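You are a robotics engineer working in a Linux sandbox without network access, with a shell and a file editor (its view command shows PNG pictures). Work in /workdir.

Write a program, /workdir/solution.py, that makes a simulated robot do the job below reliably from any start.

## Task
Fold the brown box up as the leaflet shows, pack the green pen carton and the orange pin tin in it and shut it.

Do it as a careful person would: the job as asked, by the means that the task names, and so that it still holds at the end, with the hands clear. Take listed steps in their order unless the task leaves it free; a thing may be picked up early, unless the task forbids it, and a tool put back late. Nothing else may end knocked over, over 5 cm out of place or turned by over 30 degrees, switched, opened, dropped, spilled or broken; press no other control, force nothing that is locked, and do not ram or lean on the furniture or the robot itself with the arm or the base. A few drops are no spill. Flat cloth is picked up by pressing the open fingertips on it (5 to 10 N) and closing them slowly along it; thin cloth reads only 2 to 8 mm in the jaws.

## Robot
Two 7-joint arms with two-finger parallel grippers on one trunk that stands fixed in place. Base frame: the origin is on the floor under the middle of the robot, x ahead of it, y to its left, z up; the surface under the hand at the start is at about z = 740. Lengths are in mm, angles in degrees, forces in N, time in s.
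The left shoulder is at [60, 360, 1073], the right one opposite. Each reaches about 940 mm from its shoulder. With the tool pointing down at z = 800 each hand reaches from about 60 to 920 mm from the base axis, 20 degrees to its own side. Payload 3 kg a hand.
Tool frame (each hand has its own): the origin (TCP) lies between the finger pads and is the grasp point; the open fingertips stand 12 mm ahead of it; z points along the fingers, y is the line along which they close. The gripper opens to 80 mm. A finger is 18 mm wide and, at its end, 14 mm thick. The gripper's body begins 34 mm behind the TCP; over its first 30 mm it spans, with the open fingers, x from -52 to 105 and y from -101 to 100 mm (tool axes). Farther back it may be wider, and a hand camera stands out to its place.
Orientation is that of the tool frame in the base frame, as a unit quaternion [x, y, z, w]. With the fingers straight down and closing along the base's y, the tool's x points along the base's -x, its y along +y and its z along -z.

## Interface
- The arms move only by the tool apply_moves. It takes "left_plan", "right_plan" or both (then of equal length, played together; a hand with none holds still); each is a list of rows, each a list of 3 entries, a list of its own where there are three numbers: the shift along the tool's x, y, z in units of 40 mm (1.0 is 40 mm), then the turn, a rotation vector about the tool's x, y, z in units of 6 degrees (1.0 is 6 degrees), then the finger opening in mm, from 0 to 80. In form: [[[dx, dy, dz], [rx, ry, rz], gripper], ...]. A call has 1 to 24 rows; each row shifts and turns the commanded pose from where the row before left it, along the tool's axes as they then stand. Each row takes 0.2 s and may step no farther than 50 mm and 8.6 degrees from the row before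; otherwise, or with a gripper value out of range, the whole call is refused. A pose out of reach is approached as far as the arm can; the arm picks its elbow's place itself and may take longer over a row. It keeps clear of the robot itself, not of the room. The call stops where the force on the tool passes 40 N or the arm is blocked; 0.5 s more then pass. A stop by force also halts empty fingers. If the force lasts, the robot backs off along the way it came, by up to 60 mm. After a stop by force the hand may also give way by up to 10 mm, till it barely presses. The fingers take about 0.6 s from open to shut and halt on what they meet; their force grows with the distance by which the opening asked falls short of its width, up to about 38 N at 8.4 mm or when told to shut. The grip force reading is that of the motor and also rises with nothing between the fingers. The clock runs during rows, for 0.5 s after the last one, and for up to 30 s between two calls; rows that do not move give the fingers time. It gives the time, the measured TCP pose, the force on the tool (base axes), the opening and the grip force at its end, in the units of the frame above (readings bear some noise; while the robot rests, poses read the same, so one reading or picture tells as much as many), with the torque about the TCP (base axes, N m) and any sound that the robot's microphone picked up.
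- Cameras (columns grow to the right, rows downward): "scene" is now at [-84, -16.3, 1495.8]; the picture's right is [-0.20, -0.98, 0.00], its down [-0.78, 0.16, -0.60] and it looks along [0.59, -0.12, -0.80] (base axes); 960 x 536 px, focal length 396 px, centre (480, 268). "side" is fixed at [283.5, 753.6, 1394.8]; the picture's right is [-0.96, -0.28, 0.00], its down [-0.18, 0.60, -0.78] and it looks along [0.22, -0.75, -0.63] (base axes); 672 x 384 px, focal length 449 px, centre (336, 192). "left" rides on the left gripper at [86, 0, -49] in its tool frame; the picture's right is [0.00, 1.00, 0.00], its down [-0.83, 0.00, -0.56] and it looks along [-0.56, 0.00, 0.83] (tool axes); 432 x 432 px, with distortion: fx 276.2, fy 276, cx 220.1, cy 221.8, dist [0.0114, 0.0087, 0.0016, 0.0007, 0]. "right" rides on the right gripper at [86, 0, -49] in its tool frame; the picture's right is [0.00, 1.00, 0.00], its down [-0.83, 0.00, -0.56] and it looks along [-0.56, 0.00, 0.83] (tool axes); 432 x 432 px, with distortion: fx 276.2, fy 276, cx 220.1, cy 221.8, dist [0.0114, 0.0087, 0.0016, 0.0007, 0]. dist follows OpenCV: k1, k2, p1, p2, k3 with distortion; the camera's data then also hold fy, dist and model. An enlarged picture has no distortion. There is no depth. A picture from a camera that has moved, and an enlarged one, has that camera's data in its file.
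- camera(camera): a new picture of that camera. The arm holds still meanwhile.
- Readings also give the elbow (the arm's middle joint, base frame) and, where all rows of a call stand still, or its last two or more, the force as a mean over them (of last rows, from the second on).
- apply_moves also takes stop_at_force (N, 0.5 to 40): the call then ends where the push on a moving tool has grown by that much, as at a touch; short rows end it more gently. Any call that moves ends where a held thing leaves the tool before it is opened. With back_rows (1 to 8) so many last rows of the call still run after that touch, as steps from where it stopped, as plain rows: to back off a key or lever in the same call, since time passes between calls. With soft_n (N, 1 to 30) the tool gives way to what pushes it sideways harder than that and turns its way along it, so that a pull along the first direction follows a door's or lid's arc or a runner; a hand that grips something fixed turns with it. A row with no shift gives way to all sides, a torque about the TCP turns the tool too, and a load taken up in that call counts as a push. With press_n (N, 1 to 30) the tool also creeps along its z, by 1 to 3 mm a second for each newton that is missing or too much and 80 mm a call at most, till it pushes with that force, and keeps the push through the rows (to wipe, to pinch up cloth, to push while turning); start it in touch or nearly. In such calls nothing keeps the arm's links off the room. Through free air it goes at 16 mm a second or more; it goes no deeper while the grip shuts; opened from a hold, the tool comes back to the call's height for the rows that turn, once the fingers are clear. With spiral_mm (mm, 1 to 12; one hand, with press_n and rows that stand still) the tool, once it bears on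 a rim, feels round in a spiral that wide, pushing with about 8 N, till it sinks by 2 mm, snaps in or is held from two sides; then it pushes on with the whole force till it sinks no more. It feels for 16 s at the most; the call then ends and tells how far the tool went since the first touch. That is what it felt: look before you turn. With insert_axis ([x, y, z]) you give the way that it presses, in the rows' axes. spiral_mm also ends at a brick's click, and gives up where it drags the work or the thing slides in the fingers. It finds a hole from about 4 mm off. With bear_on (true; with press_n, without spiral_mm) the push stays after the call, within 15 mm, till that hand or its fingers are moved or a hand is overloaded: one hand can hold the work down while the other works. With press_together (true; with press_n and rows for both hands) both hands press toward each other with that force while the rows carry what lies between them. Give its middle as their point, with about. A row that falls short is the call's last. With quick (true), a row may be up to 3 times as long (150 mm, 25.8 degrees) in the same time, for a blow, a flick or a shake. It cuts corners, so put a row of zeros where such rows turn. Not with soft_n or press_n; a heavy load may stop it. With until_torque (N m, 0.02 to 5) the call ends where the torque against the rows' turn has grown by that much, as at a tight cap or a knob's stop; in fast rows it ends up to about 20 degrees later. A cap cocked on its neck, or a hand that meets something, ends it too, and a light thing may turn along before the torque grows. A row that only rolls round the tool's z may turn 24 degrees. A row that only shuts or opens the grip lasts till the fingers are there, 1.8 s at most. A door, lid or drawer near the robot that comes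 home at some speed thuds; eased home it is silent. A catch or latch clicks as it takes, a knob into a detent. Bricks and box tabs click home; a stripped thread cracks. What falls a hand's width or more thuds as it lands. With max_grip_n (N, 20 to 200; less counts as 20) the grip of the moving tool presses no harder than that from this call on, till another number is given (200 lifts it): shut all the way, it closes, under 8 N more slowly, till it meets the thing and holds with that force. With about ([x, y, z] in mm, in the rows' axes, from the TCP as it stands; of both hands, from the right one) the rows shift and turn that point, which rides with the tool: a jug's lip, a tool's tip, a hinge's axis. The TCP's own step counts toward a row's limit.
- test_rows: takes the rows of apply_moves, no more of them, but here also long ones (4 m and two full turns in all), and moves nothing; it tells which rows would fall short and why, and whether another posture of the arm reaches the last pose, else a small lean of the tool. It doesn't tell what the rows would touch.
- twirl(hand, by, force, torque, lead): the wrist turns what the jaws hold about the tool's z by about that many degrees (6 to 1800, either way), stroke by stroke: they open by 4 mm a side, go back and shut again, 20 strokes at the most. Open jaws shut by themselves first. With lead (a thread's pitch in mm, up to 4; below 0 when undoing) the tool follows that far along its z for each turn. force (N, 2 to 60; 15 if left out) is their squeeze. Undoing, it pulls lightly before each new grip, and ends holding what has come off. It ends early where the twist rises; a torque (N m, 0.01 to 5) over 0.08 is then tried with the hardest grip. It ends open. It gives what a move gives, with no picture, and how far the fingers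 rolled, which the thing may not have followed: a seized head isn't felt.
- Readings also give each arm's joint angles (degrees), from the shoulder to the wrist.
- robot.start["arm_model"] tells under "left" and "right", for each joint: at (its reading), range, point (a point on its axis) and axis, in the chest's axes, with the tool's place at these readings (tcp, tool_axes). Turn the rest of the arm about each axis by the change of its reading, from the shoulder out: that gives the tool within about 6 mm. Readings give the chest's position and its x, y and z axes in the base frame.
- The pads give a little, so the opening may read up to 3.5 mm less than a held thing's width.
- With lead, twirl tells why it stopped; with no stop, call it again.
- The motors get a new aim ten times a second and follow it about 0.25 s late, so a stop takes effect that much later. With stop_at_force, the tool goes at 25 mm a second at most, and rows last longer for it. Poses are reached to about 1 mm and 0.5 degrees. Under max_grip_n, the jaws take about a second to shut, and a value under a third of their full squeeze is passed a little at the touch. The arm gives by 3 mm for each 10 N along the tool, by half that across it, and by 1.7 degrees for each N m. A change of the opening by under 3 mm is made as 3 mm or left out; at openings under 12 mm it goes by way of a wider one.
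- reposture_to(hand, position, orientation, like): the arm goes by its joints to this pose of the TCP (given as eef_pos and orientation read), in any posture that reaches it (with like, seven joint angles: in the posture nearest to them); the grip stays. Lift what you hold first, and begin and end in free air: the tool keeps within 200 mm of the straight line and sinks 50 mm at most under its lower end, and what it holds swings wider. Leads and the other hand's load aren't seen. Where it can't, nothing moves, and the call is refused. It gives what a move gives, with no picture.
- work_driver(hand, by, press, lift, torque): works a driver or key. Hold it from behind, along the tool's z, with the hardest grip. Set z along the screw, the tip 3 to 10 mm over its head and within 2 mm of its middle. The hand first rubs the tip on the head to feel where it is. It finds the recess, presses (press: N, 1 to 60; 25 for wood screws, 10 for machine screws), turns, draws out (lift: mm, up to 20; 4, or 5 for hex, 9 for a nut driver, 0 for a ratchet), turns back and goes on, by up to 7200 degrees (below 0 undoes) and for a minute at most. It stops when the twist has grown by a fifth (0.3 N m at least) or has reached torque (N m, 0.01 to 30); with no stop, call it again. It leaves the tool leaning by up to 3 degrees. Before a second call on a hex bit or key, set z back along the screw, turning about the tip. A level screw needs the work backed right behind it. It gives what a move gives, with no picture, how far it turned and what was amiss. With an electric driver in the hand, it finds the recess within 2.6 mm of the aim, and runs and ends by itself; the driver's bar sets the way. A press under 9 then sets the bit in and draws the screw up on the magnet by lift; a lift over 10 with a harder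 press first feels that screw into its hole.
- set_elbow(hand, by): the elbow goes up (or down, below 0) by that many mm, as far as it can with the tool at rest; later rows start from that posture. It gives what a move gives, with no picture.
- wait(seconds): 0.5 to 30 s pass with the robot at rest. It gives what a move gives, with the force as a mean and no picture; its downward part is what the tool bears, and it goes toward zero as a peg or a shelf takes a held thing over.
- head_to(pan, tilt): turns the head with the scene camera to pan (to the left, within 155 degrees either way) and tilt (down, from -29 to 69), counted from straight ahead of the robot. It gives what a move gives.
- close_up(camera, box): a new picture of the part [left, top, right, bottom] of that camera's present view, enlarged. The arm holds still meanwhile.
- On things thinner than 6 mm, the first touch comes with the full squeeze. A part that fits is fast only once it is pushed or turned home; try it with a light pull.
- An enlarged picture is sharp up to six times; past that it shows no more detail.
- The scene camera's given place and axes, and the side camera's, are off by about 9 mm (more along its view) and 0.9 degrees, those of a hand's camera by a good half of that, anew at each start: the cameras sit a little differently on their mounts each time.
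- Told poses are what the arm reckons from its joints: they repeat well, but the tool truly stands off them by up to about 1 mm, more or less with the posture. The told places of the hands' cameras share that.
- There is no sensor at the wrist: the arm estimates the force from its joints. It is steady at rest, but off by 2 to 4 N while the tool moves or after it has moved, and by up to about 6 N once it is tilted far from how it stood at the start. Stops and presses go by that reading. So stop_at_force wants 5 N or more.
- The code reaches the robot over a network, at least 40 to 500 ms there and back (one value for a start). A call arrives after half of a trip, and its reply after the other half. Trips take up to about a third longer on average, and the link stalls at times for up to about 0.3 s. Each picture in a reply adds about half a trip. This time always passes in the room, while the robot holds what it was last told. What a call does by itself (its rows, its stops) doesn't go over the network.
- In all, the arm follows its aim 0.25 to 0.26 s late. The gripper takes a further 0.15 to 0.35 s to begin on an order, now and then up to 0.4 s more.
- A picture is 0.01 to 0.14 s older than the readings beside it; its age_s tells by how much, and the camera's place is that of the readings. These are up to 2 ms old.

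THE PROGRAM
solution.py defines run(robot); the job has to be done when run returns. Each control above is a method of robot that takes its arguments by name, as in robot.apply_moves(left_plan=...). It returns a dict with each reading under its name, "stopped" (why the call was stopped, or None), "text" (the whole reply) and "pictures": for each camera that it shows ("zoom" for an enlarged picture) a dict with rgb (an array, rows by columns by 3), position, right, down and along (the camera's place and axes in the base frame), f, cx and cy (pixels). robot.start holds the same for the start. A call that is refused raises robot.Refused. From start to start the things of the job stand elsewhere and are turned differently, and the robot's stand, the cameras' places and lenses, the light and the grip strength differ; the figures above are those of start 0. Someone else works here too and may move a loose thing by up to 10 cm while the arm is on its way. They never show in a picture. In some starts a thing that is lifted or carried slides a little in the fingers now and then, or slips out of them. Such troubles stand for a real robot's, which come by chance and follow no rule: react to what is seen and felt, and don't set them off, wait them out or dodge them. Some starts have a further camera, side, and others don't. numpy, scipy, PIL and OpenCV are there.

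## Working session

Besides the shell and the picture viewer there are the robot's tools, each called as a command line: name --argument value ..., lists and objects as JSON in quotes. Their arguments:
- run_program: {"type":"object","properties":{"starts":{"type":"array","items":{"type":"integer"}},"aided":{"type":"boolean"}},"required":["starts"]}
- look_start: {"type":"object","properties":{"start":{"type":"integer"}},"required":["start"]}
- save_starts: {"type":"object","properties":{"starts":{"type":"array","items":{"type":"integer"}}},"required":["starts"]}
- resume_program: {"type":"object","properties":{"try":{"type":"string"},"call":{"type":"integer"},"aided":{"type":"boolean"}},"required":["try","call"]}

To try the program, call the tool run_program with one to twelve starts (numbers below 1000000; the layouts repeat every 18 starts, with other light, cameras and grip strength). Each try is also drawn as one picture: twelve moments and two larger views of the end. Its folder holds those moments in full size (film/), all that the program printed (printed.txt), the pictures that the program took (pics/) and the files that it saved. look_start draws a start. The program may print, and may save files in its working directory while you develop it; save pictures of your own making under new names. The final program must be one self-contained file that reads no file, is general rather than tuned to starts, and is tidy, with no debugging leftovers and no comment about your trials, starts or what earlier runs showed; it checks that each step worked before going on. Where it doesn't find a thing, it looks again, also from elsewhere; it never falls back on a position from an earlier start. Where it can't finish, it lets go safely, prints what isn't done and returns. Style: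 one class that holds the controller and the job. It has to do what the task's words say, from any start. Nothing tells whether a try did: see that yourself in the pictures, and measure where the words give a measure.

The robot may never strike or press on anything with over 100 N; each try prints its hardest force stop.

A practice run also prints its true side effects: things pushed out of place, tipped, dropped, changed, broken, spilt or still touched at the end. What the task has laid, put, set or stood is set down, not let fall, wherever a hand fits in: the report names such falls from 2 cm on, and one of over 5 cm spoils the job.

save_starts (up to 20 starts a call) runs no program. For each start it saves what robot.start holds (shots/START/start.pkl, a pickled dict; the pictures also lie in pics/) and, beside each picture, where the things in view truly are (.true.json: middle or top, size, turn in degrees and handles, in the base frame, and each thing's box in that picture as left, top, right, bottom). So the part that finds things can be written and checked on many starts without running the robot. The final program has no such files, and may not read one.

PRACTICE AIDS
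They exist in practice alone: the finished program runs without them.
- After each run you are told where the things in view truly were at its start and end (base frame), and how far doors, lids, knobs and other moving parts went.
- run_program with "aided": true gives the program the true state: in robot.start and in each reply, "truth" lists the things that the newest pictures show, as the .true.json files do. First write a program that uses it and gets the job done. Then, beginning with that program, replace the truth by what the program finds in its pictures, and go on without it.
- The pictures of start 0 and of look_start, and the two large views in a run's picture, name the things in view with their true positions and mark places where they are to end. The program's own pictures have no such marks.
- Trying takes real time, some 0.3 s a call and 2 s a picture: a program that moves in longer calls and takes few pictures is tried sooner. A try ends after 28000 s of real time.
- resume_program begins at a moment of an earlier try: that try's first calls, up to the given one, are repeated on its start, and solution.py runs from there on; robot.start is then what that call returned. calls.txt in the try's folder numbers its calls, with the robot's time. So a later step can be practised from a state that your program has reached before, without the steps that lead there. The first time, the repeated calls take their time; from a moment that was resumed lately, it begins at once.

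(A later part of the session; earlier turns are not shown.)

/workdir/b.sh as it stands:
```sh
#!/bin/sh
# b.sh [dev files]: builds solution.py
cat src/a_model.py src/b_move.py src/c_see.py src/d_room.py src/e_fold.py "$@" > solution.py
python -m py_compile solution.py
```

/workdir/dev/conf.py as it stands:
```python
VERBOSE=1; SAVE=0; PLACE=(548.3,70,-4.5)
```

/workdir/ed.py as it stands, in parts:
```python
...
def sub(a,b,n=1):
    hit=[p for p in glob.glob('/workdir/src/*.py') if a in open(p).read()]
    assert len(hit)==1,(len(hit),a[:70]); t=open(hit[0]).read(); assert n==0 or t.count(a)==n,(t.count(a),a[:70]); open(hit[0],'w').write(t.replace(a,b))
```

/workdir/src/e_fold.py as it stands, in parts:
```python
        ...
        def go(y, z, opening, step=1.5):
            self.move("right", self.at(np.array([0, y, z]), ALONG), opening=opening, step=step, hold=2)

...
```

```bash
cd /workdir && cat src/e_fold.py
```

```text
    # ------------------------------------------------------------ folding

    def insist(self, what, step, tries=5):
        """Repeats a step until it reports that it worked."""
        for _ in range(tries):
            try:
                if step():
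                    return
            except InterruptedError:
                self.withdraw()
        raise RuntimeError(f"{what} failed")

    def take_hold(self, hand, position, turn, opening=80, *names):
        """Puts one hand down on the card, then measures the box with the other."""
        place, other = self.place, OTHER[hand]
        if other in self.working:
            self.hop(other, np.array([0, 290 if other == "left" else -160, 200]), ACROSS[other])
        self.hold(hand, np.array(position, float), turn, opening)
        self.look(other, *names)
        if hand not in self.working or shifted(self.place, place) > 10:
            raise InterruptedError("the box has moved")

    def push_edge(self, hand, edge, out, turn, want):
        """Pushes the closed fingers against a flat card's edge till they lag by about so much.

        Returns where they are told to be, and the lag.
        """
        aim, lag = edge + out * THICK, 0.0
        self.hop(hand, aim + out * 5 + 8 * EZ, turn, 0, over=80)
        level = self.touch(hand, 0.3) - 0.1
        if level < -1.5:  # beyond the table's edge: the card gives the height
            self.move(hand, *(self.at(aim + out * shift + 9 * EZ, turn) for shift in (5, -10)), step=8)
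            level = max(self.touch(hand, CARD) - 2.1, -1.0)
            self.move(hand, *(self.at(aim + out * shift + 7 * EZ, turn) for shift in (-10, 5)), step=8)
        aim[2] = level
        self.move(hand, self.at(aim + out * 5, turn), step=2)
        for _ in range(3):
            aim = aim - out * min(8, 1.5 * (want - lag))
            self.move(hand, self.at(aim, turn), step=2)
            lag = (self.tip(hand, measured=True)[0] - aim) @ out
            if lag > 0.8 * want:
                break
        return aim, lag

    def lift(self, hand, name, turn, shift):
        """Raises a flat panel by friction on its edge, far enough for a fingertip to get under it."""
        part = PANELS[name]
        turn = rot(part.axis, -2) @ turn
        aim, lag = self.push_edge(hand, part.hinge + shift * EY + part.out * part.length, part.out, turn, 5.3)
        radius = part.out * (part.length - lag)
        pivot = aim - THICK * part.out - radius
        path = [(pivot + rot(part.axis, angle) @ radius + rot(part.axis, angle / 4) @ part.out * THICK,
                 rot(part.axis, angle / 4) @ turn) for angle in (1.5, 3, 5, *range(8, 49, 4))]
        self.move(hand, *(self.at(*point) for point in path), hold=5)
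        position, leaning = path[-1]
        self.move(hand, self.at(position + rot(part.axis, 48) @ part.out * (lag + 5), leaning),
                  self.at([*(aim + part.out * 13)[:2], position[2] + 5], turn), step=8)

    def fold(self, hand, name, top, shift, opening):
        """Bends a raised panel over to an angle and holds it there till the crease has set."""
        part, turn = PANELS[name], ACROSS[hand]
        hinge = part.hinge + shift * EY + CARD / 2 * EZ
        lead = part.out * (THICK if part.out[0] else WIDE / 2)
        under = np.clip(part.length * ray(self.angle[name] + 3)[2] - 3, 4, 10)

        def arc(angles, grip):
            for angle in angles:
                along, normal = rot(part.axis, angle) @ part.out, rot(part.axis, angle) @ EZ
                edge = hinge + along * (part.length - grip * (angle < 60)) - CARD / 2 * normal
                x, y, z = edge + lead - (under * EZ if angle < 60 else 12 * (EZ if angle < 90 else along))
                yield self.at(np.array([x, y, max(z, 3)]), turn)

        self.hop(hand, hinge + CARD / 2 * EZ + part.out * (part.length + 6) + lead, turn, opening)
        self.move(hand, *arc([*range(6, top, 7), top], 3), step=8)
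        self.wait(5)
        self.move(hand, *arc(range(top, int(top * 0.43), -12), 0), step=14)

    def stand_up(self, hand, name, enough, top, turn, shifts=(0, 0), opening=0):
        """Lifts and folds a panel until it stays up by enough; the shifts say where along y the fingers go."""
        for _ in range(2):
            if self.angle[name] < 25:
                self.lift(hand, name, turn, shifts[0])
                self.look(hand, name)
            if 8 < self.angle[name] <= enough:
                self.fold(hand, name, top, shifts[1], opening)
                self.look(hand, name)
        return self.angle[name] > enough

    def fold_side(self):
        """Folds one more side up: the first where the blank lies, by the hand that has the most room there."""
        flat = [side for side in SIDES if side not in self.standing_sides()]
        if not flat:
            return True
        side, hand = max(product(flat, HANDS if len(flat) > 1 else ["right"]),
                         key=lambda choice: min(self.margin(choice, self.place), 30) + 12 * (choice[1] == "right"))
        self.make_room((side, hand), *((other, "right") for other in flat if other != side), "front")
        name, m = f"{side} side", OUTWARD[hand]
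        self.take_hold(OTHER[hand], (-(78 if len(flat) > 1 else 60) * SIDES[side], -95 * m, CARD), ALONG, 80, name)
        return self.stand_up(hand, name, 78, 158, ACROSS[hand], (0, 55 * m))

    def fold_ear(self, hand, side, end):
        """Hooks an ear inward with one finger, then pinches it to its side wall till the crease has set."""
        name, k, m, turn = f"{side} {end} ear", SIDES[side], ENDS[end], ACROSS[hand]

        def at(x, y, opening=70, height=27, turn=turn):
            """The outer finger's pad, x inward from the ear's hinge and y toward the box's middle."""
            return self.at(np.array([k * (HALF_X - x - opening / 2), m * (78.3 - y), height]), turn)

        if self.angle[name] < 45:
            leaning = rot(EY, 3 * k) @ turn
            self.hop(hand, np.array([k * (HALF_X + 7), m * 120.3, 17]), leaning, 70)
            self.move(hand, *(at(x, y, 70, 17, leaning) for x, y in ((0, -42), (18, -42), (34, -34), (42, -20), (42, -10))),
                      step=10)
            self.move(hand, at(20, -40), at(0, -74), step=14)
        else:
            self.hop(hand, np.array([k * (HALF_X - 35), m * 152.3, 27]), turn, 70)
        self.move(hand, at(-42, -74), at(-42, -30), at(-38, 0), at(-36, 12), step=14)
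        self.move(hand, at(-12, 20, 36), opening=36, step=4)
        pinch = 19 if end == "front" else 14
        self.move(hand, at(-2, 24, pinch), opening=pinch, step=4)
        self.wait(4)
        self.move(hand, at(-3, 24, 40), opening=40, step=7)
        self.move(hand, at(-4, 24), opening=70, step=8)
        self.move(hand, at(-12, 24), at(-12, 24, height=85), step=25)
        self.look(hand, name)

    def fold_ears(self, end):
        names = [f"{side} {end} ear" for side in SIDES]
        if end == "front":
            self.make_room("front")
            self.take_hold("left", (0, 148, CARD), ALONG, 80, *names)
        else:
            self.make_room("back ears")
            self.take_hold("right", WALL_TOP, ACROSS["right"], 80, *names)
        for side, name in zip(SIDES, names):
            if self.angle[name] < 72:
                self.fold_ear("right" if end == "front" else "left", side, end)
        return all(self.angle[name] >= 72 for name in names)

    def front_stand(self, y, z, tilt, opening, leading=False):
        """The right hand in the plane of the front wall's roll: its outer finger's pad, or its inner finger's back."""
        turn = rot(EX, tilt)
        shift = -(opening / 2 + THICK) if leading else opening / 2
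        return self.at(np.array([0, y, z]) + shift * turn @ EY, turn @ ALONG)

    def on_inner_wall(self, wall, curl, radius, opening=0, tilt=24):
        """The right hand's leading fingertip on the inner wall, with the front wall raised and its top curled so far."""
        slope = wall + curl
        _, y, z = (np.array([0, -HALF_Y, CARD / 2]) + WALL * ray(180 - wall) + 6.8 * ray(180 - wall - curl / 3)
                   + radius * ray(180 - slope) + CARD / 2 * ray(270 - slope))
        return self.front_stand(y, z + THICK * max(0, ray(slope + tilt - 180)[2]), tilt, opening, leading=True)

    def lift_front_wall(self):
        """Raises the front wall's three panels by friction on the far edge, which sets the first crease."""
        length = -PANELS["inner wall"].solid[:, 1].min() - HALF_Y
        aim, lag = self.push_edge("right", -(HALF_Y + length) * EY, -EY, rot(EX, -2) @ ALONG, 3.4)
        pivot = aim[1] + THICK + length - lag

        def at(radius, angle, tilt):
            _, y, z = radius * ray(180 - angle)
            return self.front_stand(pivot + y, aim[2] + z, tilt, 0, leading=True)

        radius = length - lag
        self.move("right", *(at(radius, angle, 0.35 * angle - 2) for angle in (1, 2, 3, 5, *range(8, 45, 4))))
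        self.wait(2)
        self.move("right", at(radius, 36, 11), at(radius + 10, 28, 11), self.front_stand(-215, 25, 5, 0, True), step=12)

    def curl_front_wall(self):
        """Bends the inner wall up with a low, flat push, which sets its own crease, then raises the front wall."""
        self.hop("right", np.array([0, -222, 12]), ALONG, 0, over=25)
        self.move("right", *(self.front_stand(y, z, tilt, 0, leading=True) for y, z, tilt in (
            (-203, 6, 6), (-194, 7, 6), (-192, 13, 8), (-191, 21, 10), (-187, 29, 13), (-180, 33, 15), (-170, 34, 17),
            (-150, 33, 23), (-138, 29, 24), (-132, 23, 24))), step=5)
        self.wait(3)
        self.move("right", *(self.on_inner_wall(wall, curl, 18)
                             for wall, curl in ((8, 103), (20, 90), (35, 80), (50, 76), (65, 74), (80, 72))), step=5)
        self.wait(2)
        self.move("right", *(self.on_inner_wall(wall, 60, 20) for wall in (60, 40, 25)), step=10)

    def roll_front_wall(self):
        """The outer finger holds the curled wall upright, while the other sweeps its inner wall down behind the ears."""
        self.hop("right", np.array([0, -200, 40]), rot(EX, 24) @ ALONG, 50)
        self.move("right", *(self.on_inner_wall(wall, 56, radius, 50, tilt)
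                             for wall, radius, tilt in ((25, 20, 24), (45, 22, 33), (65, 24, 42))), step=6, turn=2.5)
        for y, z, tilt, opening in ((-112, 35, 46, 50), (-98, 42, 48, 50), (-86, 44, 45, 50), (-85.5, 42, 30, 46),
                                    (-85.5, 35, 14, 42), (-85, 28, 5, 39), (-84, 26, 0, 35)):
            goal = self.front_stand(y, z, tilt, opening)
            self.move("right", goal, opening=opening, step=3, turn=2.5, hold=1)
            if apart(goal, self.tcp("right"))[0] > 6.5:
                raise InterruptedError("the inner wall has caught on the ears")

    def seat_front_wall(self):
        """Pinches the doubled wall, bears on it with the palm and slides its tabs over the slots till they click."""
        def go(y, z, opening, step=1.5):
            self.move("right", self.at(np.array([0, y, z]), ALONG), opening=opening, step=step, hold=2)

        for point in ((-70.5, 25, 29), (-74, 25, 22), (-76, 22, 14), (-78, 20, 0)):
            go(*point)
        if self.now["right_opening"] < 2 * CARD + 1:
            raise InterruptedError("the wall isn't in the fingers")
        middle, depth = self.tip("right", measured=True)[0][1], 6
        go(middle, 20, 13)
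        go(middle, 20, 9)
        for opening in (9, 9, 13, 0, 13, 7, 13, 0, 13, 5, 13):
            go(middle, depth, opening)
            if self.clicks >= 2:
                return go(middle, depth, 30)
            depth = np.clip(depth + (self.now["right_contact_force"][2] - 28) / 2.5, -3, 8)

    def fold_front_wall(self):
        name = "front wall"
        self.make_room("front")
        self.take_hold("left", (0, 148, CARD), ALONG, 80, name)
        if self.angle[name] < 22:
            self.lift_front_wall()
            self.curl_front_wall()
            self.look("right", name)
        if self.angle[name] < 22:
            return False
        try:
            if self.angle[name] < 80:
                self.roll_front_wall()
            else:
                self.hop("right", np.array([0, -70, 26]), ALONG, 40)
            self.seat_front_wall()
        finally:
            self.grip("right", 80)  # the inner wall may spring up, and would wedge itself between the fingers
        self.look("right", name)
        if self.clicks < 2 or self.angle[name] < 80:
            return False
        self.angle.update({part: 90.0 for part in PANELS if part.endswith((name, "top", "inner wall", "side", "front ear"))})
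        return True

    def hold_lid(self, name):
        self.make_room(name)
        self.take_hold("right", *LID_HOLD, name)

    def fold_flap(self):
        """The flap stays short of square, as its spring against the front wall is what keeps the lid shut."""
        self.hold_lid("lid flap")
        return self.stand_up("left", "lid flap", 50, 112, ALONG, opening=50)

    def fold_wing(self, side):
        name = f"{side} lid wing"
        self.hold_lid(name)
        return self.stand_up("left", name, 86, 165, ACROSS["left"], (0, 8))

    def behind_lid(self, angle, opening):
        """The left hand, leaning back, with the back of its leading finger on the lid's outer face."""
        turn = rot(EX, -30) @ ALONG
        if angle <= 60:
            point = 209 * ray(angle) + 15 * turn[:, 2]
        else:
            wall = min(angle, 100) - np.clip((angle - 60) / 2, 0, 10)
            inset = 15 + (max(0, angle - 100) * 0.9 if opening else 0)
            point = WALL * ray(wall) + (LID + 0.8 - inset) * ray(angle) + CARD / 2 * ray(angle - 90)
        return self.at(point + [0, HALF_Y, CARD / 2] + turn[:, 1] * (opening / 2 + THICK), turn)

    def get_behind_lid(self, angle, opening):
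        goal = np.linalg.inv(frame(self.place)) @ self.behind_lid(angle, opening)
        position, turn = goal[:3, 3] + TIP * goal[:3, 2], goal[:3, :3]
        self.hop("left", position + 60 * EY, turn, opening, over=200)
        self.move("left", self.at(position, turn), step=20)

    def fold_back_wall(self):
        """Lifts the lid by its flap, then pushes it upright from behind, while the other hand holds the tray."""
        def on_flap(angle, off=0):
            tilt = angle * 45 / 70 - 10
            return self.at((WALL + LID + min(angle / 4, 3)) * ray(angle) + (14 + off) * ray(90 + tilt)
                           + [0, HALF_Y, CARD / 2], rot(EX, tilt) @ ALONG)

        self.make_room("lid")
        self.park("left")
        self.look("right", "back wall")
        self.pinch("right", *FRONT_GRIP)
        self.look("left", "back wall")
        if self.angle["back wall"] < 15:
            self.hop("left", np.array([0, 289.7, 90]), ALONG, 56)
            self.move("left", on_flap(0, 50), on_flap(0), step=12)
            self.grip("left", 0)
            self.move("left", *(on_flap(angle) for angle in range(0, 71, 5)), step=18)
            self.wait(3)
            self.move("left", *(on_flap(angle) for angle in range(70, 34, -5)), step=18)
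            self.grip("left", 56)
            self.move("left", on_flap(35, 60))
        self.get_behind_lid(20, 0)
        self.move("left", *(self.behind_lid(angle, 0) for angle in range(25, 111, 5)), step=20)
        self.wait(3)
        self.move("left", *(self.behind_lid(angle, 0) for angle in range(105, 19, -5)), step=20)
        self.move("left", frame(self.place) @ pose(50 * EY) @ np.linalg.inv(frame(self.place)) @ self.aim["left"])
        self.look("left", "back wall")
        self.park("left")
        self.grip("right", 40)
        return self.angle["back wall"] > 15

    def astride_lid(self, angle, gap=1):
        """The open left hand with one finger behind the back wall and the other pressing the lid to an angle."""
        turn, slope = rot(EX, -30) @ ALONG, np.radians(180 - angle)
        y = HALF_Y + CARD / 2 + gap - 80 * turn[1, 1]
        z = max(WALL + CARD / 2 + CARD / 2 / np.cos(slope) + (HALF_Y - y + back * turn[1, 1]) * np.tan(slope)
                + back * turn[2, 1] for back in (0, THICK))
        return self.at(np.array([0, y, z]) + 40 * turn[:, 1], turn)

    def on_flap(self, lid, flap, lean, radius=29, off=0):
        """The right hand's fingertips against the flap's outer face."""
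        turn = rot(EX, lean) @ ACROSS["right"]
        return self.at([0, HALF_Y - off, WALL + CARD / 2] + LID * ray(lid) + radius * ray(lid + flap)
                       + CARD / 2 * ray(lid + flap - 90) + WIDE / 2 * turn[:, 0], turn)

    def shut(self):
        """Brings the lid over, tucks its flap in behind the front wall and presses the lid home."""
        self.make_room("lid")
        self.look("right", "back wall", "lid")
        turn = rot(EX, 45) @ ACROSS["right"]
        self.hold("right", WALL_TOP - WIDE / 2 * turn[:, 0], turn, 60, depth=5, over=100)
        first = int(max(20, self.angle["back wall"] + self.angle["lid"] - 8))
        self.get_behind_lid(first, 80)
        self.move("left", *(self.behind_lid(angle, 80) for angle in range(first, 101, 5)), step=18)
        self.move("left", *(self.behind_lid(angle, 80) for angle in range(max(first, 103), 143, 3)),
                  self.astride_lid(143), step=10)
        position, turn = self.tip("right")
        self.move("right", self.at(position + 7 * EZ, turn), self.at(position + [0, -50, 10], turn), step=10)
        self.move("left", *(self.astride_lid(angle) for angle in (146, 150, 155, 159)), step=4)
        self.move("right", self.on_flap(159, 45, 40, off=45), self.on_flap(159, 45, 40, off=15), step=15)
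        self.move("right", *(self.on_flap(159, flap, max(25, 53.5 - 0.3 * flap)) for flap in range(45, 109, 9)), step=4)
        self.play({"left": [self.astride_lid(angle) for angle in range(160, 168)],
                   "right": [self.on_flap(160 + i, 108, 25, 29 - i / 2) for i in range(8)]}, step=3)
        position, turn = self.tip("right")
        self.move("right", self.at(position + [0, -12, 2], turn), self.at(position + [0, -60, 20], turn), step=8)
        self.move("left", *(self.astride_lid(angle) for angle in range(168, 183, 2)), step=3)
        self.wait(3)
        self.move("left", self.astride_lid(180, 3), self.astride_lid(170, 6), self.astride_lid(150, 20), step=5)
        self.park("left")
        self.angle.update({"back wall": 89.0, "lid": 91.0, "lid flap": 86.0})
        self.look("right", "lid", "back wall")
        return self.angle["back wall"] > 80 and self.angle["back wall"] + self.angle["lid"] > 172

    # ------------------------------------------------------------ the job

    def steps(self):
        steps = [("finding the blank", self.find_blank), ("surveying the table", self.survey)]
        steps += [("folding one side up", self.fold_side), ("folding the other side up", self.fold_side)]
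        steps += [("folding the front ears in", lambda: self.fold_ears("front")),
                  ("rolling the front wall over them", self.fold_front_wall),
                  ("folding the back ears in", lambda: self.fold_ears("back")),
                  ("folding the lid's flap", self.fold_flap)]
        steps += [(f"folding the lid's {side} wing", lambda side=side: self.fold_wing(side)) for side in SIDES]
        steps += [("folding the back wall up", self.fold_back_wall)]
        steps += [(f"packing the {name}", lambda name=name: self.pack(name)) for name in GOODS]
        return steps + [("shutting the lid", self.shut)]

    def run(self):
        steps = self.steps()
        try:
            while steps:
                self.insist(*steps[0])
                steps.pop(0)
            self.park(*HANDS)
            print("The box is folded, packed and shut.")
        except (RuntimeError, InterruptedError, self.robot.Refused) as trouble:
            self.withdraw()
            print(f"Stopped: {trouble}. Not done: {'; '.join(what for what, _ in steps)}.")


def run(robot):
    BoxJob(robot).run()
```

```bash
cd /workdir && cat dev/log.py dev/seat.py lg.sh ed.py; ls runs | tail -30
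```

```text
import pickle, time, traceback, os
np.set_printoptions(precision=1, suppress=True, linewidth=220)
RESUME = None
LAST = None
exec(open('/workdir/dev/conf.py').read())
def truth_pose(tr):
    b=tr['brown box']; pts=[((0,0),b['centre'][:2])]
    for n,p in {'back wall':(0,81.5),'front wall':(0,-81.5),'left side':(-91.5,0),'right side':(91.5,0),'lid':(0,136.6),'lid flap':(0,289.7)}.items():
        if n in tr and tr[n]['pivot'][2]<743 and abs(tr.get('back wall',{'now':0})['now'] if 'lid' in n else 0)<2: pts.append((p,tr[n]['pivot'][:2]))
    if len(pts)<3: return np.r_[b['centre'][:2],b['yaw']]
    A=np.array([p for p,_ in pts],float);B=np.array([p for _,p in pts],float);a=A-A.mean(0);c=B-B.mean(0)
    t=np.arctan2((a[:,0]*c[:,1]-a[:,1]*c[:,0]).sum(),(a*c).sum());R=rot(EZ,np.degrees(t))[:2,:2]
    return np.r_[B.mean(0)-R@A.mean(0),np.degrees(t)]
def short(n): return ''.join(w[0] for w in (n.split() if isinstance(n,str) else [n[0],'side',n[1]])).upper()
class Logged(BoxJob):
    def __init__(s,robot):
        super().__init__(robot); s.n=0; s.T={}; s.fresh={}; s.depth=0; s.f=open('log.txt','w',buffering=1); s.views=[]; s.first=0; s.npic=0
        if RESUME:
            d=pickle.load(open(RESUME,'rb')); s.__dict__.update(d)
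    def log(s,*a): print('%4d %6.1f'%(s.n,s.now.get('t',0)),'  '*s.depth+' '.join(map(str,a)),file=s.f)
    def call(s,control,**k):
        s.n+=1
        try: r=super().call(control,**k)
        except s.robot.Refused as e:
            s.n-=1; s.log('REFUSED',control,str(e)[:200]); raise
        if r.get('truth'):
            s.fresh={t['name'].replace('brown box ',''):t for t in r['truth']}; s.T.update(s.fresh)
        x=[l for l in r['text'].split('\n') if l and not l.startswith(('t:','left_','right_','chest','head ','left joints','right joints','stopped in row','stops so far'))]
        if control!='camera' and x: s.log('!',' | '.join(x)[:260])
        if r.get('stopped'): s.log('STOP',r['stopped'][:80],[np.round(r[h+'_contact_force']).tolist() for h in HANDS])
        if control=='reposture_to': s.log('posture',k['hand'],np.round(r[k['hand']+'_joint angles']))
        if control=='camera': s.views.append((s.n,k['camera'],r['pictures'][k['camera']],s.fresh,s.place.copy(),dict(s.angle)))
        return r
    def play(s,paths,**k):
        r=super().play(paths,**k)
        if s.fresh and 'brown box' in s.fresh:
            cur={n:t['now'] for n,t in s.fresh.items() if n in s.angle}; last=s.__dict__.setdefault('lastang',{})
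            ch={n:a for n,a in cur.items() if abs(a-last.get(n,0))>2.5}; last.update(ch); b=s.fresh['brown box']; bp=np.r_[b['centre'][:2],b['yaw'],b['tilt']]
            moved=np.abs(bp-s.__dict__.get('lastpos',bp*0)).max()>1.5
            if moved: s.lastpos=bp
            if ch or moved: s.log('~',' '.join('%s=%.0f'%(short(n),a) for n,a in sorted(ch.items())),bp if moved else '')
        for h in paths:
            d,a=apart(s.aim[h],s.tcp(h)); F=np.array(s.now[h+'_contact_force'])
            if d>3.5 or a>2.5 or np.linalg.norm(F)>8 or VERBOSE:
                s.log('.',h[0],'cmd',s.tip(h)[0],'off',s.tip(h,True)[0]-s.tip(h)[0],'a%.1f'%a,'F',np.round(rot(EZ,-s.place[2])@F),'o',s.now[h+'_opening'],'g%.0f'%s.now[h+'_gripper_force'],*(['j',np.round(s.now[h+'_joint angles'])] if d>3.5 and np.linalg.norm(F)<6 else []))
        return r
    def state(s):
        o='est %s '%s.place+' '.join('%s=%.0f'%(short(n),a) for n,a in s.angle.items() if abs(a)>.5)
        if 'brown box' in s.fresh:
            o+=' | err %s '%(s.place-truth_pose(s.fresh))+' '.join('%s=%.0f'%(short(n),t['now']) for n,t in s.fresh.items() if n in s.angle and (abs(t['now']-s.angle[n])>3))
        return o
    def match(s,view,names=()):
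        r=super().match(view,names); s.log('match',view.camera,r,s.state()); return r
    def spot(s,view,name):
        p,w=super().spot(view,name); t=s.fresh.get(name)
        s.log('spot',view.camera,name[-3:],p,w,*(['true',t['centre'],t['yaw']] if t else [])); return p,w
    def route(s,first):
        r=super().route(first); last=None; o=[]
        for n,p in r.items():
            if p is not last: o.append(str(np.round(p)))
            o.append('%s%.0f'%(short(n),s.margin(n,p))); last=p
        s.log('route',*o); return r
    def steps(s):
        out=[]
        for i,(w,f) in enumerate(super().steps()):
            def g(i=i,w=w,f=f):
                d={k:v for k,v in s.__dict__.items() if k not in('robot','now','f','views')}; d['first']=i; d['depth']=0
                if not os.path.exists(f'state{i}.pkl'): pickle.dump(d,open(f'state{i}.pkl','wb'))
                s.log(f'==== {i} {w}'); r=f(); s.log('=>',r,s.state()); return r
            out.append((w,g))
        return out[s.first:LAST]
def wrap(name):
    old=getattr(BoxJob,name)
    def new(s,*a,**k):
        s.log('>',name,*[x for x in a if isinstance(x,(str,int,float)) or (isinstance(x,(np.ndarray,list,tuple)) and np.ndim(x)==1)]); s.depth+=1
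        try: r=old(s,*a,**k)
        except InterruptedError as e: s.log('interrupted:',str(e)[:70]); raise
        finally: s.depth-=1
        if r is not None and name in('push_edge','touch','lift_front_wall'): s.log('  =',r)
        return r
    setattr(Logged,name,new)
for _n in 'withdraw hold push_edge lift fold fold_ear drag pick put put_aside lift_front_wall curl_front_wall roll_front_wall seat_front_wall pinch search'.split(): wrap(_n)
def run(robot):
    j=Logged(robot)
    try: j.run()
    except Exception: print(traceback.format_exc()[-1500:])
    j.log('mount',j.mount)
    if SAVE: pickle.dump(j.views,open('views.pkl','wb'))
    print('calls',j.n,'t',j.now.get('t'))

def run(robot):
    j=Logged(robot); j.working={'left','right'}; j.place=np.array(PLACE); j.opening={'left':80,'right':35}
    j.aim={'left':pose([0,0,-6.4])@j.tcp('left'),'right':j.front_stand(-84,26,0,35)}
    try: j.seat_front_wall(); j.grip('right',80); j.rise('right')
    except Exception: print(traceback.format_exc()[-500:])
#!/bin/sh
# lg.sh run from-pattern lines : compact log
awk -v p="$2" '$0~p{q=1} q' runs/$1/log.txt | grep -v "route\|posture\|\. l cmd.*o 79" | sed -E 's/ (LS|RS|LFE|RFE|LBE|RBE)=(8[3-9]|9[0-4])//g; s/^ *([0-9]+) +[0-9.]+/\1/; s/  +/ /g; s/the force on the tool passed its limit/LIMIT/; s/stopped in //' | cut -c1-${4:-135} | head -$3
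import glob
def sub(a,b,n=1):
    hit=[p for p in glob.glob('/workdir/src/*.py') if a in open(p).read()]
    assert len(hit)==1,(len(hit),a[:70]); t=open(hit[0]).read(); assert n==0 or t.count(a)==n,(t.count(a),a[:70]); open(hit[0],'w').write(t.replace(a,b))
053_start9
054_start9
055_start0
055_start10
056_start10
057_start0
057_start10
057_start12
057_start17
057_start2
057_start6
058_start0
059_start0
059_start10
059_start17
059_start2
059_start6
059_start8
060_start0
060_start17
060_start6
060_start8
061_start0
061_start17
061_start6
061_start8
062_start8
063_start17
064_start17
065_start17
```

```bash
cd /workdir && cat runs/065_start17/log.txt | cut -c1-200 | tail -40
```

```text
   0  355.4 > seat_front_wall
   1  357.1   STOP stopped in row 4 (right hand): the held thing left the tool; the commanded pose  [[1.0, -0.0, -0.0], [0.0, -1.0, 0.0]]
   2  358.9   ~ FW=90 IW=130 LBE=-19 LS=87 RBE=-21 RS=88 WT=17 [548.  67.  -4.   0.]
   2  358.9   . r cmd [  0.  -70.5  25. ] off [ 1.6 -1.1  1.4] a0.3 F [ 2. -5.  2.] o 28.6 g4
   3  360.5   ~ WT=24 
   3  360.5   . r cmd [ -0. -74.  25.] off [2.  0.  1.3] a0.4 F [ 3. -2.  2.] o 23.3 g7
   4  362.6   ~ IW=126 WT=39 
   4  362.6   . r cmd [ -0. -76.  22.] off [ 1.4 -1.7  3.7] a0.4 F [-0. -5.  9.] o 16.1 g14
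   5  364.4   ~ IW=123 WT=55 
   5  364.4   . r cmd [ -0. -78.  20.] off [ 1.5 -3.1  3.7] a0.5 F [ -1. -10.  12.] o 9.1 g24
   6  366.0   ~ WT=50 
   6  366.0   . r cmd [ -0.  -81.1  20. ] off [0.5 1.7 2.2] a0.4 F [1. 1. 5.] o 13.4 g2
   7  368.4   STOP stopped in row 3 (right hand): the held thing left the tool; the commanded pose  [[0.0, -0.0, 1.0], [2.0, 0.0, 1.0]]
   8  370.0   ~ WT=57 
   8  370.0   . r cmd [ -0.  -81.1  20. ] off [0.9 0.  1.4] a0.3 F [1. 0. 4.] o 9.8 g6
   9  373.0   ~ IW=119 
   9  373.0   . r cmd [  0.  -81.1   6. ] off [ 1.5 -0.1  7.9] a0.4 F [-2. -5. 18.] o 9.6 g5
  10  374.6   ~ IW=116 WT=62 
  10  374.6   . r cmd [  0.  -81.1   2.2] off [ 1.8  0.2 11.4] a0.5 F [-5. -8. 28.] o 10.1 g6
  11  375.8   ~ IW=104 WT=70 
  11  375.8   . r cmd [  0.  -81.1   2.2] off [ 1.9  1.9 10.8] a0.7 F [-3. -3. 26.] o 14.2 g4
  12  377.8   ~ IW=110 
  12  377.8   . r cmd [  0.  -81.1   1.4] off [ 2.  -0.4 11.7] a0.5 F [-4. -9. 26.] o 9.1 g35
  13  379.4   ! heard: click, click
  13  379.4   ~ IW=99 WT=81 
  13  379.4   . r cmd [  0.  -81.1   0.8] off [ 2.2  1.2 10.9] a1.1 F [-4. -9. 26.] o 13.0 g0
  14  381.0   . r cmd [  0.  -81.1   0.8] off [ 2.2  0.9 10.9] a0.7 F [-2. -7. 24.] o 30.0 g0
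  15  383.0 . r cmd [  0.  -81.1   0.8] off [ 2.3  1.  10.9] a0.7 F [-2. -6. 24.] o 79.4 g0
  16  384.4 . r cmd [  2.3 -80.1  90. ] off [ -1.5   0.1 -11.3] a0.9 F [ 0. -0. -0.] o 79.4 g0 j [ -9.  41.  46. 114. -43.  44.  68.]
```

```bash
cd /workdir && cat > /tmp/e.py <<'EOF'
from ed import sub
sub('''        go(middle, 20, 9)
        for opening in (9, 9, 13, 0, 13, 7, 13, 0, 13, 5, 13):
''','''        for opening in (13, *(13, 0) * 5, 13):
''')
sub('''"""Pinches the doubled wall, bears on it with the palm and slides its tabs over the slots till they click."""''',
'''"""Bears on the doubled wall with the palm, and pinches it on and off till its tabs click into their slots."""''')
EOF
PYTHONPATH=. python /tmp/e.py && echo "VERBOSE=0; SAVE=1" > dev/conf.py && ./b.sh dev/log.py && cp -r src /tmp/src_066
```

```text
(no output)
```

run_program --starts '[8,0,10,17,3,5]' --aided true

```text
start 8: the program ran to its end; ended at 784 s after 395 calls; force stops 3, the hardest at 40 N; side effects: none; picture: runs/066_start8/film.png
truly, at the start (base frame, mm): brown box middle [538.0, 124.0, 742.0], turned -23.0 degrees; green pen carton middle [481.0, -225.0, 749.0], turned 102.0 degrees; brown box inside top [539.0, 125.0, 743.0], turned -23.0 degrees; orange pin tin middle [741.0, -204.0, 749.0], turned 16.0 degrees; brown box inner wall middle [471.0, -33.0, 742.0], turned to 0.0 degrees (shut 90.0, open 0.0); brown box wall top middle [483.0, -5.0, 742.0], turned to -0.0 degrees (shut 90.0, open 0.0); brown box right front ear middle [606.0, -22.0, 742.0], turned to 0.0 degrees (shut 90.0, open 0.0); brown box front wall middle [495.0, 23.0, 742.0], turned to 0.0 degrees (shut 90.0, open 0.0); brown box back wall middle [581.0, 224.0, 742.0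], turned to -0.1 degrees (shut 90.0, open 0.0); brown box left side middle [428.0, 170.0, 742.0], turned to -0.0 degrees (shut 90.0, open 0.0); brown box left back ear middle [470.0, 269.0, 742.0], turned to -0.0 degrees (shut 90.0, open 0.0); brown box right side middle [648.0, 77.0, 742.0], turned to -0.0 degrees (shut 90.0, open 0.0); brown box right back ear middle [690.0, 176.0, 742.0], turned to -0.0 degrees (shut 90.0, open 0.0); brown box left front ear middle [386.0, 71.0, 742.0], turned to -0.0 degrees (shut 90.0, open 0.0); brown box lid middle [621.0, 320.0, 742.0], turned to 0.1 degrees (shut 90.0, open 0.0); brown box left lid wing middle [523.0, 365.0, 742.0], turned to -0.0 degrees (shut 90.0, open 0.0)
truly, at the end (base frame, mm): brown box middle [492.0, -27.0, 741.0], turned 0.0 degrees; green pen carton middle [492.0, -44.0, 752.0], turned 0.0 degrees; brown box inside top [492.0, -26.0, 743.0], turned 0.0 degrees; orange pin tin middle [491.0, 9.0, 752.0], turned 61.0 degrees; thumb nut middle [680.0, 600.0, 747.0], turned 90.0 degrees
truly, parts that move: brown box inner wall turns from 90 (shut) to 0 (open) degrees: 0 at the start, 0 to 127.5 on the way, 101.3 at the end; brown box wall top turns from 90 (shut) to 0 (open) degrees: -0 at the start, -0.1 to 85.4 on the way, 77.8 at the end; brown box right front ear turns from 90 (shut) to 0 (open) degrees: 0 at the start, -30.9 to 154.5 on the way, 89.6 at the end; brown box front wall turns from 90 (shut) to 0 (open) degrees: 0 at the start, 0 to 90.9 on the way, 89.6 at the end; brown box back wall turns from 90 (shut) to 0 (open) degrees: -0.1 at the start, -0.4 to 90.6 on the way, 87.9 at the end; brown box left side turns from 90 (shut) to 0 (open) degrees: -0 at the start, -0 to 149.6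 on the way, 91.1 at the end; brown box left back ear turns from 90 (shut) to 0 (open) degrees: -0 at the start, -39.2 to 161.3 on the way, 89.5 at the end; brown box right side turns from 90 (shut) to 0 (open) degrees: -0 at the start, -0 to 147.7 on the way, 90 at the end
The box is folded, packed and shut.
calls 395 t 784.4

start 0: the program ran to its end; ended at 966 s after 489 calls; force stops 8, the hardest at 50 N; side effects: none; picture: runs/066_start0/film.png
truly, at the start (base frame, mm): brown box middle [574.0, 65.0, 741.0], turned -14.0 degrees; green pen carton middle [402.0, -190.0, 749.0], turned 144.0 degrees; brown box inside top [575.0, 67.0, 743.0], turned -14.0 degrees; orange pin tin middle [562.0, -185.0, 749.0], turned 175.0 degrees; brown box left back ear middle [485.0, 198.0, 741.0], turned to 0.0 degrees (shut 90.0, open 0.0); brown box back wall middle [601.0, 171.0, 741.0], turned to -0.0 degrees (shut 90.0, open 0.0); brown box left side middle [459.0, 94.0, 741.0], turned to 0.0 degrees (shut 90.0, open 0.0); brown box left lid wing middle [522.0, 302.0, 741.0], turned to 0.0 degrees (shut 90.0, open 0.0); brown box lid middle [626.0, 272.0, 741.0], turned to 0.0 degrees (shut 90.0, open 0.0); brown box right back ear middle [716.0, 140.0, 741.0], turned to 0.0 degrees (shut 90.0, open 0.0); brown box inner wall middle [533.0, -100.0, 741.0], turned to -0.0 degrees (shut 90.0, open 0.0); brown box left front ear middle [433.0, -10.0, 741.0], turned to -0.0 degrees (shut 90.0, open 0.0); brown box front wall middle [548.0, -41.0, 741.0], turned to -0.0 degrees (shut 90.0, open 0.0); brown box right side middle [690.0, 36.0, 741.0], turned to 0.0 degrees (shut 90.0, open 0.0); brown box wall top middle [540.0, -71.0, 741.0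], turned to -0.0 degrees (shut 90.0, open 0.0); brown box right lid wing middle [732.0, 249.0, 741.0], turned to 0.0 degrees (shut 90.0, open 0.0)
truly, at the end (base frame, mm): brown box middle [493.0, -69.0, 741.0], turned -6.0 degrees; green pen carton middle [493.0, -86.0, 752.0], turned 175.0 degrees; brown box inside top [493.0, -68.0, 743.0], turned -6.0 degrees; orange pin tin middle [498.0, -34.0, 752.0], turned -130.0 degrees; thumb nut middle [580.0, 650.0, 747.0], turned 90.0 degrees; die spring middle [660.0, 650.0, 752.0], turned 90.0 degrees; brown box lid flap middle [524.0, 229.0, 769.0], turned to 61.0 degrees (shut 90.0, open 0.0)
truly, parts that move: brown box left back ear turns from 90 (shut) to 0 (open) degrees: 0 at the start, -40.9 to 162.7 on the way, 94.1 at the end; brown box back wall turns from 90 (shut) to 0 (open) degrees: -0 at the start, -0.1 to 90.6 on the way, 0.3 at the end; brown box left side turns from 90 (shut) to 0 (open) degrees: 0 at the start, 0 to 150.1 on the way, 89.9 at the end; brown box left lid wing turns from 90 (shut) to 0 (open) degrees: 0 at the start, 0 to 161.7 on the way, 95 at the end; brown box lid turns from 90 (shut) to 0 (open) degrees: 0 at the start, -0.6 to 18.3 on the way, 2.3 at the end; brown box right back ear turns from 90 (shut) to 0 (open) degrees: 0 at the start, -33.8 to 161.2 on the way, 93.3 at the end; brown box inner wall turns from 90 (shut) to 0 (open) degrees: -0 at the start, -0 to 124.7 on the way, 99.2 at the end; brown box left front ear turns from 90 (shut) to 0 (open) degrees: -0 at the start, -41 to 155 on the way, 89.6 at the end
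Stopped: shutting the lid failed. Not done: shutting the lid.
calls 489 t 965.4

start 10: the program ran to its end; ended at 1034 s after 472 calls; force stops 3, the hardest at 41 N; side effects: none; picture: runs/066_start10/film.png
truly, at the start (base frame, mm): brown box middle [418.0, 260.0, 742.0], turned -17.0 degrees; green pen carton middle [424.0, -39.0, 749.0], turned -98.0 degrees; brown box inside top [419.0, 262.0, 743.0], turned -17.0 degrees; orange pin tin middle [518.0, -19.0, 749.0], turned -121.0 degrees; brown box right front ear middle [500.0, 122.0, 742.0], turned to 0.0 degrees (shut 90.0, open 0.0); brown box left back ear middle [337.0, 398.0, 742.0], turned to -0.0 degrees (shut 90.0, open 0.0); brown box back wall middle [451.0, 365.0, 742.0], turned to -0.1 degrees (shut 90.0, open 0.0); brown box left lid wing middle [379.0, 499.0, 742.0], turned to -0.0 degrees (shut 90.0, open 0.0); brown box inner wall middle [368.0, 98.0, 742.0], turned to 0.0 degrees (shut 90.0, open 0.0); brown box wall top middle [377.0, 127.0, 742.0], turned to -0.0 degrees (shut 90.0, open 0.0); brown box lid middle [482.0, 464.0, 742.0], turned to 0.1 degrees (shut 90.0, open 0.0); brown box left side middle [305.0, 296.0, 742.0], turned to -0.0 degrees (shut 90.0, open 0.0); brown box front wall middle [386.0, 156.0, 742.0], turned to 0.0 degrees (shut 90.0, open 0.0); brown box right side middle [532.0, 225.0, 742.0], turned to -0.0 degrees (shut 90.0, open 0.0); brown box right back ear middle [564.0, 328.0, 742.0], turned to -0.0 degrees (shut 90.0, open 0.0); brown box lid flap middle [511.0, 559.0, 741.0], turned to -0.0 degrees (shut 90.0, open 0.0)
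truly, at the end (base frame, mm): brown box middle [441.0, -7.0, 741.0], turned 1.0 degrees; green pen carton middle [441.0, -22.0, 752.0], turned -179.0 degrees; brown box inside top [441.0, -5.0, 743.0], turned 1.0 degrees; orange pin tin middle [442.0, 30.0, 752.0], turned -152.0 degrees; thumb nut middle [580.0, 800.0, 747.0], turned 90.0 degrees
truly, parts that move: brown box right front ear turns from 90 (shut) to 0 (open) degrees: 0 at the start, -39.5 to 155.4 on the way, 89.6 at the end; brown box left back ear turns from 90 (shut) to 0 (open) degrees: -0 at the start, -49.7 to 162.6 on the way, 89.5 at the end; brown box back wall turns from 90 (shut) to 0 (open) degrees: -0.1 at the start, -0.2 to 90.6 on the way, 87.9 at the end; brown box left lid wing turns from 90 (shut) to 0 (open) degrees: -0 at the start, -0 to 165.2 on the way, 96.7 at the end; brown box inner wall turns from 90 (shut) to 0 (open) degrees: 0 at the start, 0 to 109 on the way, 92.1 at the end; brown box wall top turns from 90 (shut) to 0 (open) degrees: -0 at the start, -0 to 98.1 on the way, 87.1 at the end; brown box lid turns from 90 (shut) to 0 (open) degrees: 0.1 at the start, -0.9 to 94.6 on the way, 94.6 at the end; brown box left side turns from 90 (shut) to 0 (open) degrees: -0 at the start, -0 to 152.4 on the way, 90.7 at the end
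The box is folded, packed and shut.
calls 472 t 1033.7

start 17: the program ran to its end; ended at 1012 s after 507 calls; force stops 0; side effects: none; picture: runs/066_start17/film.png
truly, at the start (base frame, mm): brown box middle [448.0, 276.0, 741.0], turned -13.0 degrees; green pen carton middle [404.0, -44.0, 749.0], turned 102.0 degrees; brown box inside top [449.0, 278.0, 743.0], turned -13.0 degrees; orange pin tin middle [624.0, 46.0, 749.0], turned 79.0 degrees; brown box left side middle [332.0, 303.0, 741.0], turned to 0.0 degrees (shut 90.0, open 0.0); brown box back wall middle [473.0, 383.0, 741.0], turned to -0.0 degrees (shut 90.0, open 0.0); brown box left back ear middle [357.0, 408.0, 741.0], turned to 0.0 degrees (shut 90.0, open 0.0); brown box left front ear middle [308.0, 198.0, 741.0], turned to -0.0 degrees (shut 90.0, open 0.0); brown box front wall middle [424.0, 170.0, 741.0], turned to -0.0 degrees (shut 90.0, open 0.0); brown box right side middle [564.0, 249.0, 741.0], turned to 0.0 degrees (shut 90.0, open 0.0); brown box lid middle [496.0, 484.0, 741.0], turned to 0.0 degrees (shut 90.0, open 0.0); brown box left lid wing middle [392.0, 512.0, 741.0], turned to 0.0 degrees (shut 90.0, open 0.0); brown box wall top middle [417.0, 140.0, 741.0], turned to -0.0 degrees (shut 90.0, open 0.0); brown box right back ear middle [588.0, 354.0, 741.0], turned to 0.0 degrees (shut 90.0, open 0.0); brown box right front ear middle [540.0, 144.0, 741.0], turned to -0.0 degrees (shut 90.0, open 0.0); brown box inner wall middle [410.0, 110.0, 741.0], turned to -0.0 degrees (shut 90.0, open 0.0)
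truly, at the end (base frame, mm): brown box middle [512.0, 69.0, 741.0], turned 2.0 degrees; green pen carton middle [515.0, 52.0, 752.0], turned 2.0 degrees; brown box inside top [512.0, 71.0, 743.0], turned 2.0 degrees; orange pin tin middle [513.0, 106.0, 752.0], turned 125.0 degrees; thumb nut middle [580.0, 800.0, 747.0], turned 90.0 degrees
truly, parts that move: brown box left side turns from 90 (shut) to 0 (open) degrees: 0 at the start, 0 to 149.7 on the way, 89.9 at the end; brown box back wall turns from 90 (shut) to 0 (open) degrees: -0 at the start, -0.2 to 90.6 on the way, 87.8 at the end; brown box left back ear turns from 90 (shut) to 0 (open) degrees: 0 at the start, -39.5 to 166.8 on the way, 89.5 at the end; brown box left front ear turns from 90 (shut) to 0 (open) degrees: -0 at the start, -39.5 to 158 on the way, 89.6 at the end; brown box front wall turns from 90 (shut) to 0 (open) degrees: -0 at the start, -0 to 92.4 on the way, 89.6 at the end; brown box right side turns from 90 (shut) to 0 (open) degrees: 0 at the start, 0 to 147.5 on the way, 91.1 at the end; brown box lid turns from 90 (shut) to 0 (open) degrees: 0 at the start, -0.6 to 94 on the way, 94 at the end; brown box left lid wing turns from 90 (shut) to 0 (open) degrees: 0 at the start, 0 to 158.3 on the way, 92.2 at the end
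The box is folded, packed and shut.
calls 507 t 1011.9

start 3: the program ran to its end; ended at 902 s after 471 calls; force stops 4, the hardest at 40 N; side effects: none; picture: runs/066_start3/film.png
truly, at the start (base frame, mm): brown box middle [418.0, 165.0, 742.0], turned 2.0 degrees; green pen carton middle [498.0, -8.0, 752.0], turned -163.0 degrees; brown box inside top [418.0, 167.0, 743.0], turned 2.0 degrees; orange pin tin middle [511.0, -100.0, 749.0], turned 87.0 degrees; brown box right lid wing middle [519.0, 385.0, 741.0], turned to 0.0 degrees (shut 90.0, open 0.0); brown box lid middle [411.0, 378.0, 741.0], turned to 0.0 degrees (shut 90.0, open 0.0); brown box right back ear middle [533.0, 277.0, 741.0], turned to 0.0 degrees (shut 90.0, open 0.0); brown box lid flap middle [407.0, 477.0, 741.0], turned to 0.0 degrees (shut 90.0, open 0.0); brown box back wall middle [414.0, 274.0, 741.0], turned to 0.0 degrees (shut 90.0, open 0.0); brown box left lid wing middle [302.0, 378.0, 741.0], turned to 0.0 degrees (shut 90.0, open 0.0); brown box right side middle [537.0, 169.0, 742.0], turned to 0.0 degrees (shut 90.0, open 0.0); brown box right front ear middle [541.0, 62.0, 741.0], turned to -0.0 degrees (shut 90.0, open 0.0); brown box left back ear middle [295.0, 268.0, 741.0], turned to 0.0 degrees (shut 90.0, open 0.0); brown box inner wall middle [424.0, -5.0, 741.0], turned to 0.0 degrees (shut 90.0, open 0.0); brown box wall top middle [423.0, 25.0, 741.0], turned to -0.0 degrees (shut 90.0, open 0.0); box leaflet middle [850.0, 298.0, 873.0], turned -77.0 degrees
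truly, at the end (base frame, mm): brown box middle [480.0, 53.0, 741.0], turned 1.0 degrees; green pen carton middle [482.0, 37.0, 752.0], turned -179.0 degrees; brown box inside top [480.0, 55.0, 743.0], turned 1.0 degrees; orange pin tin middle [481.0, 88.0, 752.0], turned 59.0 degrees; thumb nut middle [580.0, 800.0, 747.0], turned 90.0 degrees
truly, parts that move: brown box right lid wing turns from 90 (shut) to 0 (open) degrees: 0 at the start, 0 to 160.8 on the way, 93.9 at the end; brown box lid turns from 90 (shut) to 0 (open) degrees: 0 at the start, -0.8 to 93.7 on the way, 93.7 at the end; brown box right back ear turns from 90 (shut) to 0 (open) degrees: 0 at the start, -32.9 to 161.7 on the way, 89.5 at the end; brown box lid flap turns from 90 (shut) to 0 (open) degrees: 0 at the start, 0 to 109.1 on the way, 86.2 at the end; brown box back wall turns from 90 (shut) to 0 (open) degrees: 0 at the start, -0.1 to 90.6 on the way, 87.8 at the end; brown box left lid wing turns from 90 (shut) to 0 (open) degrees: 0 at the start, 0 to 165.3 on the way, 96.4 at the end; brown box right side turns from 90 (shut) to 0 (open) degrees: 0 at the start, 0 to 148.2 on the way, 91.1 at the end; brown box right front ear turns from 90 (shut) to 0 (open) degrees: -0 at the start, -32.9 to 158.3 on the way, 89.6 at the end
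The box is folded, packed and shut.
calls 471 t 901.6

start 5: the program ran to its end; ended at 949 s after 425 calls; force stops 2, the hardest at 40 N; side effects: none; picture: runs/066_start5/film.png
truly, at the start (base frame, mm): brown box middle [493.0, 136.0, 742.0], turned 8.0 degrees; green pen carton middle [496.0, -169.0, 749.0], turned 150.0 degrees; brown box inside top [493.0, 138.0, 743.0], turned 8.0 degrees; orange pin tin middle [679.0, -115.0, 749.0], turned -70.0 degrees; brown box inner wall middle [518.0, -33.0, 742.0], turned to 0.0 degrees (shut 90.0, open 0.0); brown box wall top middle [513.0, -3.0, 742.0], turned to -0.0 degrees (shut 90.0, open 0.0); brown box back wall middle [477.0, 244.0, 742.0], turned to -0.1 degrees (shut 90.0, open 0.0); brown box right back ear middle [595.0, 260.0, 742.0], turned to -0.0 degrees (shut 90.0, open 0.0); brown box right side middle [611.0, 154.0, 742.0], turned to -0.0 degrees (shut 90.0, open 0.0); brown box front wall middle [509.0, 28.0, 742.0], turned to 0.0 degrees (shut 90.0, open 0.0); brown box right front ear middle [626.0, 47.0, 742.0], turned to 0.0 degrees (shut 90.0, open 0.0); brown box lid middle [462.0, 347.0, 742.0], turned to 0.1 degrees (shut 90.0, open 0.0); brown box left front ear middle [391.0, 12.0, 742.0], turned to 0.0 degrees (shut 90.0, open 0.0); brown box right lid wing middle [568.0, 366.0, 742.0], turned to -0.0 degrees (shut 90.0, open 0.0); brown box left back ear middle [359.0, 225.0, 742.0], turned to -0.0 degrees (shut 90.0, open 0.0); brown box left side middle [375.0, 119.0, 742.0], turned to -0.0 degrees (shut 90.0, open 0.0)
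truly, at the end (base frame, mm): brown box middle [499.0, -97.0, 741.0], turned 6.0 degrees; green pen carton middle [501.0, -113.0, 752.0], turned -174.0 degrees; brown box inside top [499.0, -95.0, 743.0], turned 6.0 degrees; orange pin tin middle [495.0, -60.0, 752.0], turned 11.0 degrees; thumb nut middle [630.0, 700.0, 747.0], turned 90.0 degrees
truly, parts that move: brown box inner wall turns from 90 (shut) to 0 (open) degrees: 0 at the start, 0 to 127.6 on the way, 104.3 at the end; brown box wall top turns from 90 (shut) to 0 (open) degrees: -0 at the start, -0 to 81.2 on the way, 74.7 at the end; brown box back wall turns from 90 (shut) to 0 (open) degrees: -0.1 at the start, -0.4 to 90.5 on the way, 87.9 at the end; brown box right back ear turns from 90 (shut) to 0 (open) degrees: -0 at the start, -33.4 to 161.5 on the way, 89.5 at the end; brown box right side turns from 90 (shut) to 0 (open) degrees: -0 at the start, -0 to 148.3 on the way, 90.7 at the end; brown box front wall turns from 90 (shut) to 0 (open) degrees: 0 at the start, 0 to 90.6 on the way, 89.7 at the end; brown box right front ear turns from 90 (shut) to 0 (open) degrees: 0 at the start, -33.5 to 172 on the way, 89.6 at the end; brown box lid turns from 90 (shut) to 0 (open) degrees: 0.1 at the start, -0.6 to 94.6 on the way, 94.6 at the end
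The box is folded, packed and shut.
calls 425 t 948.9
```

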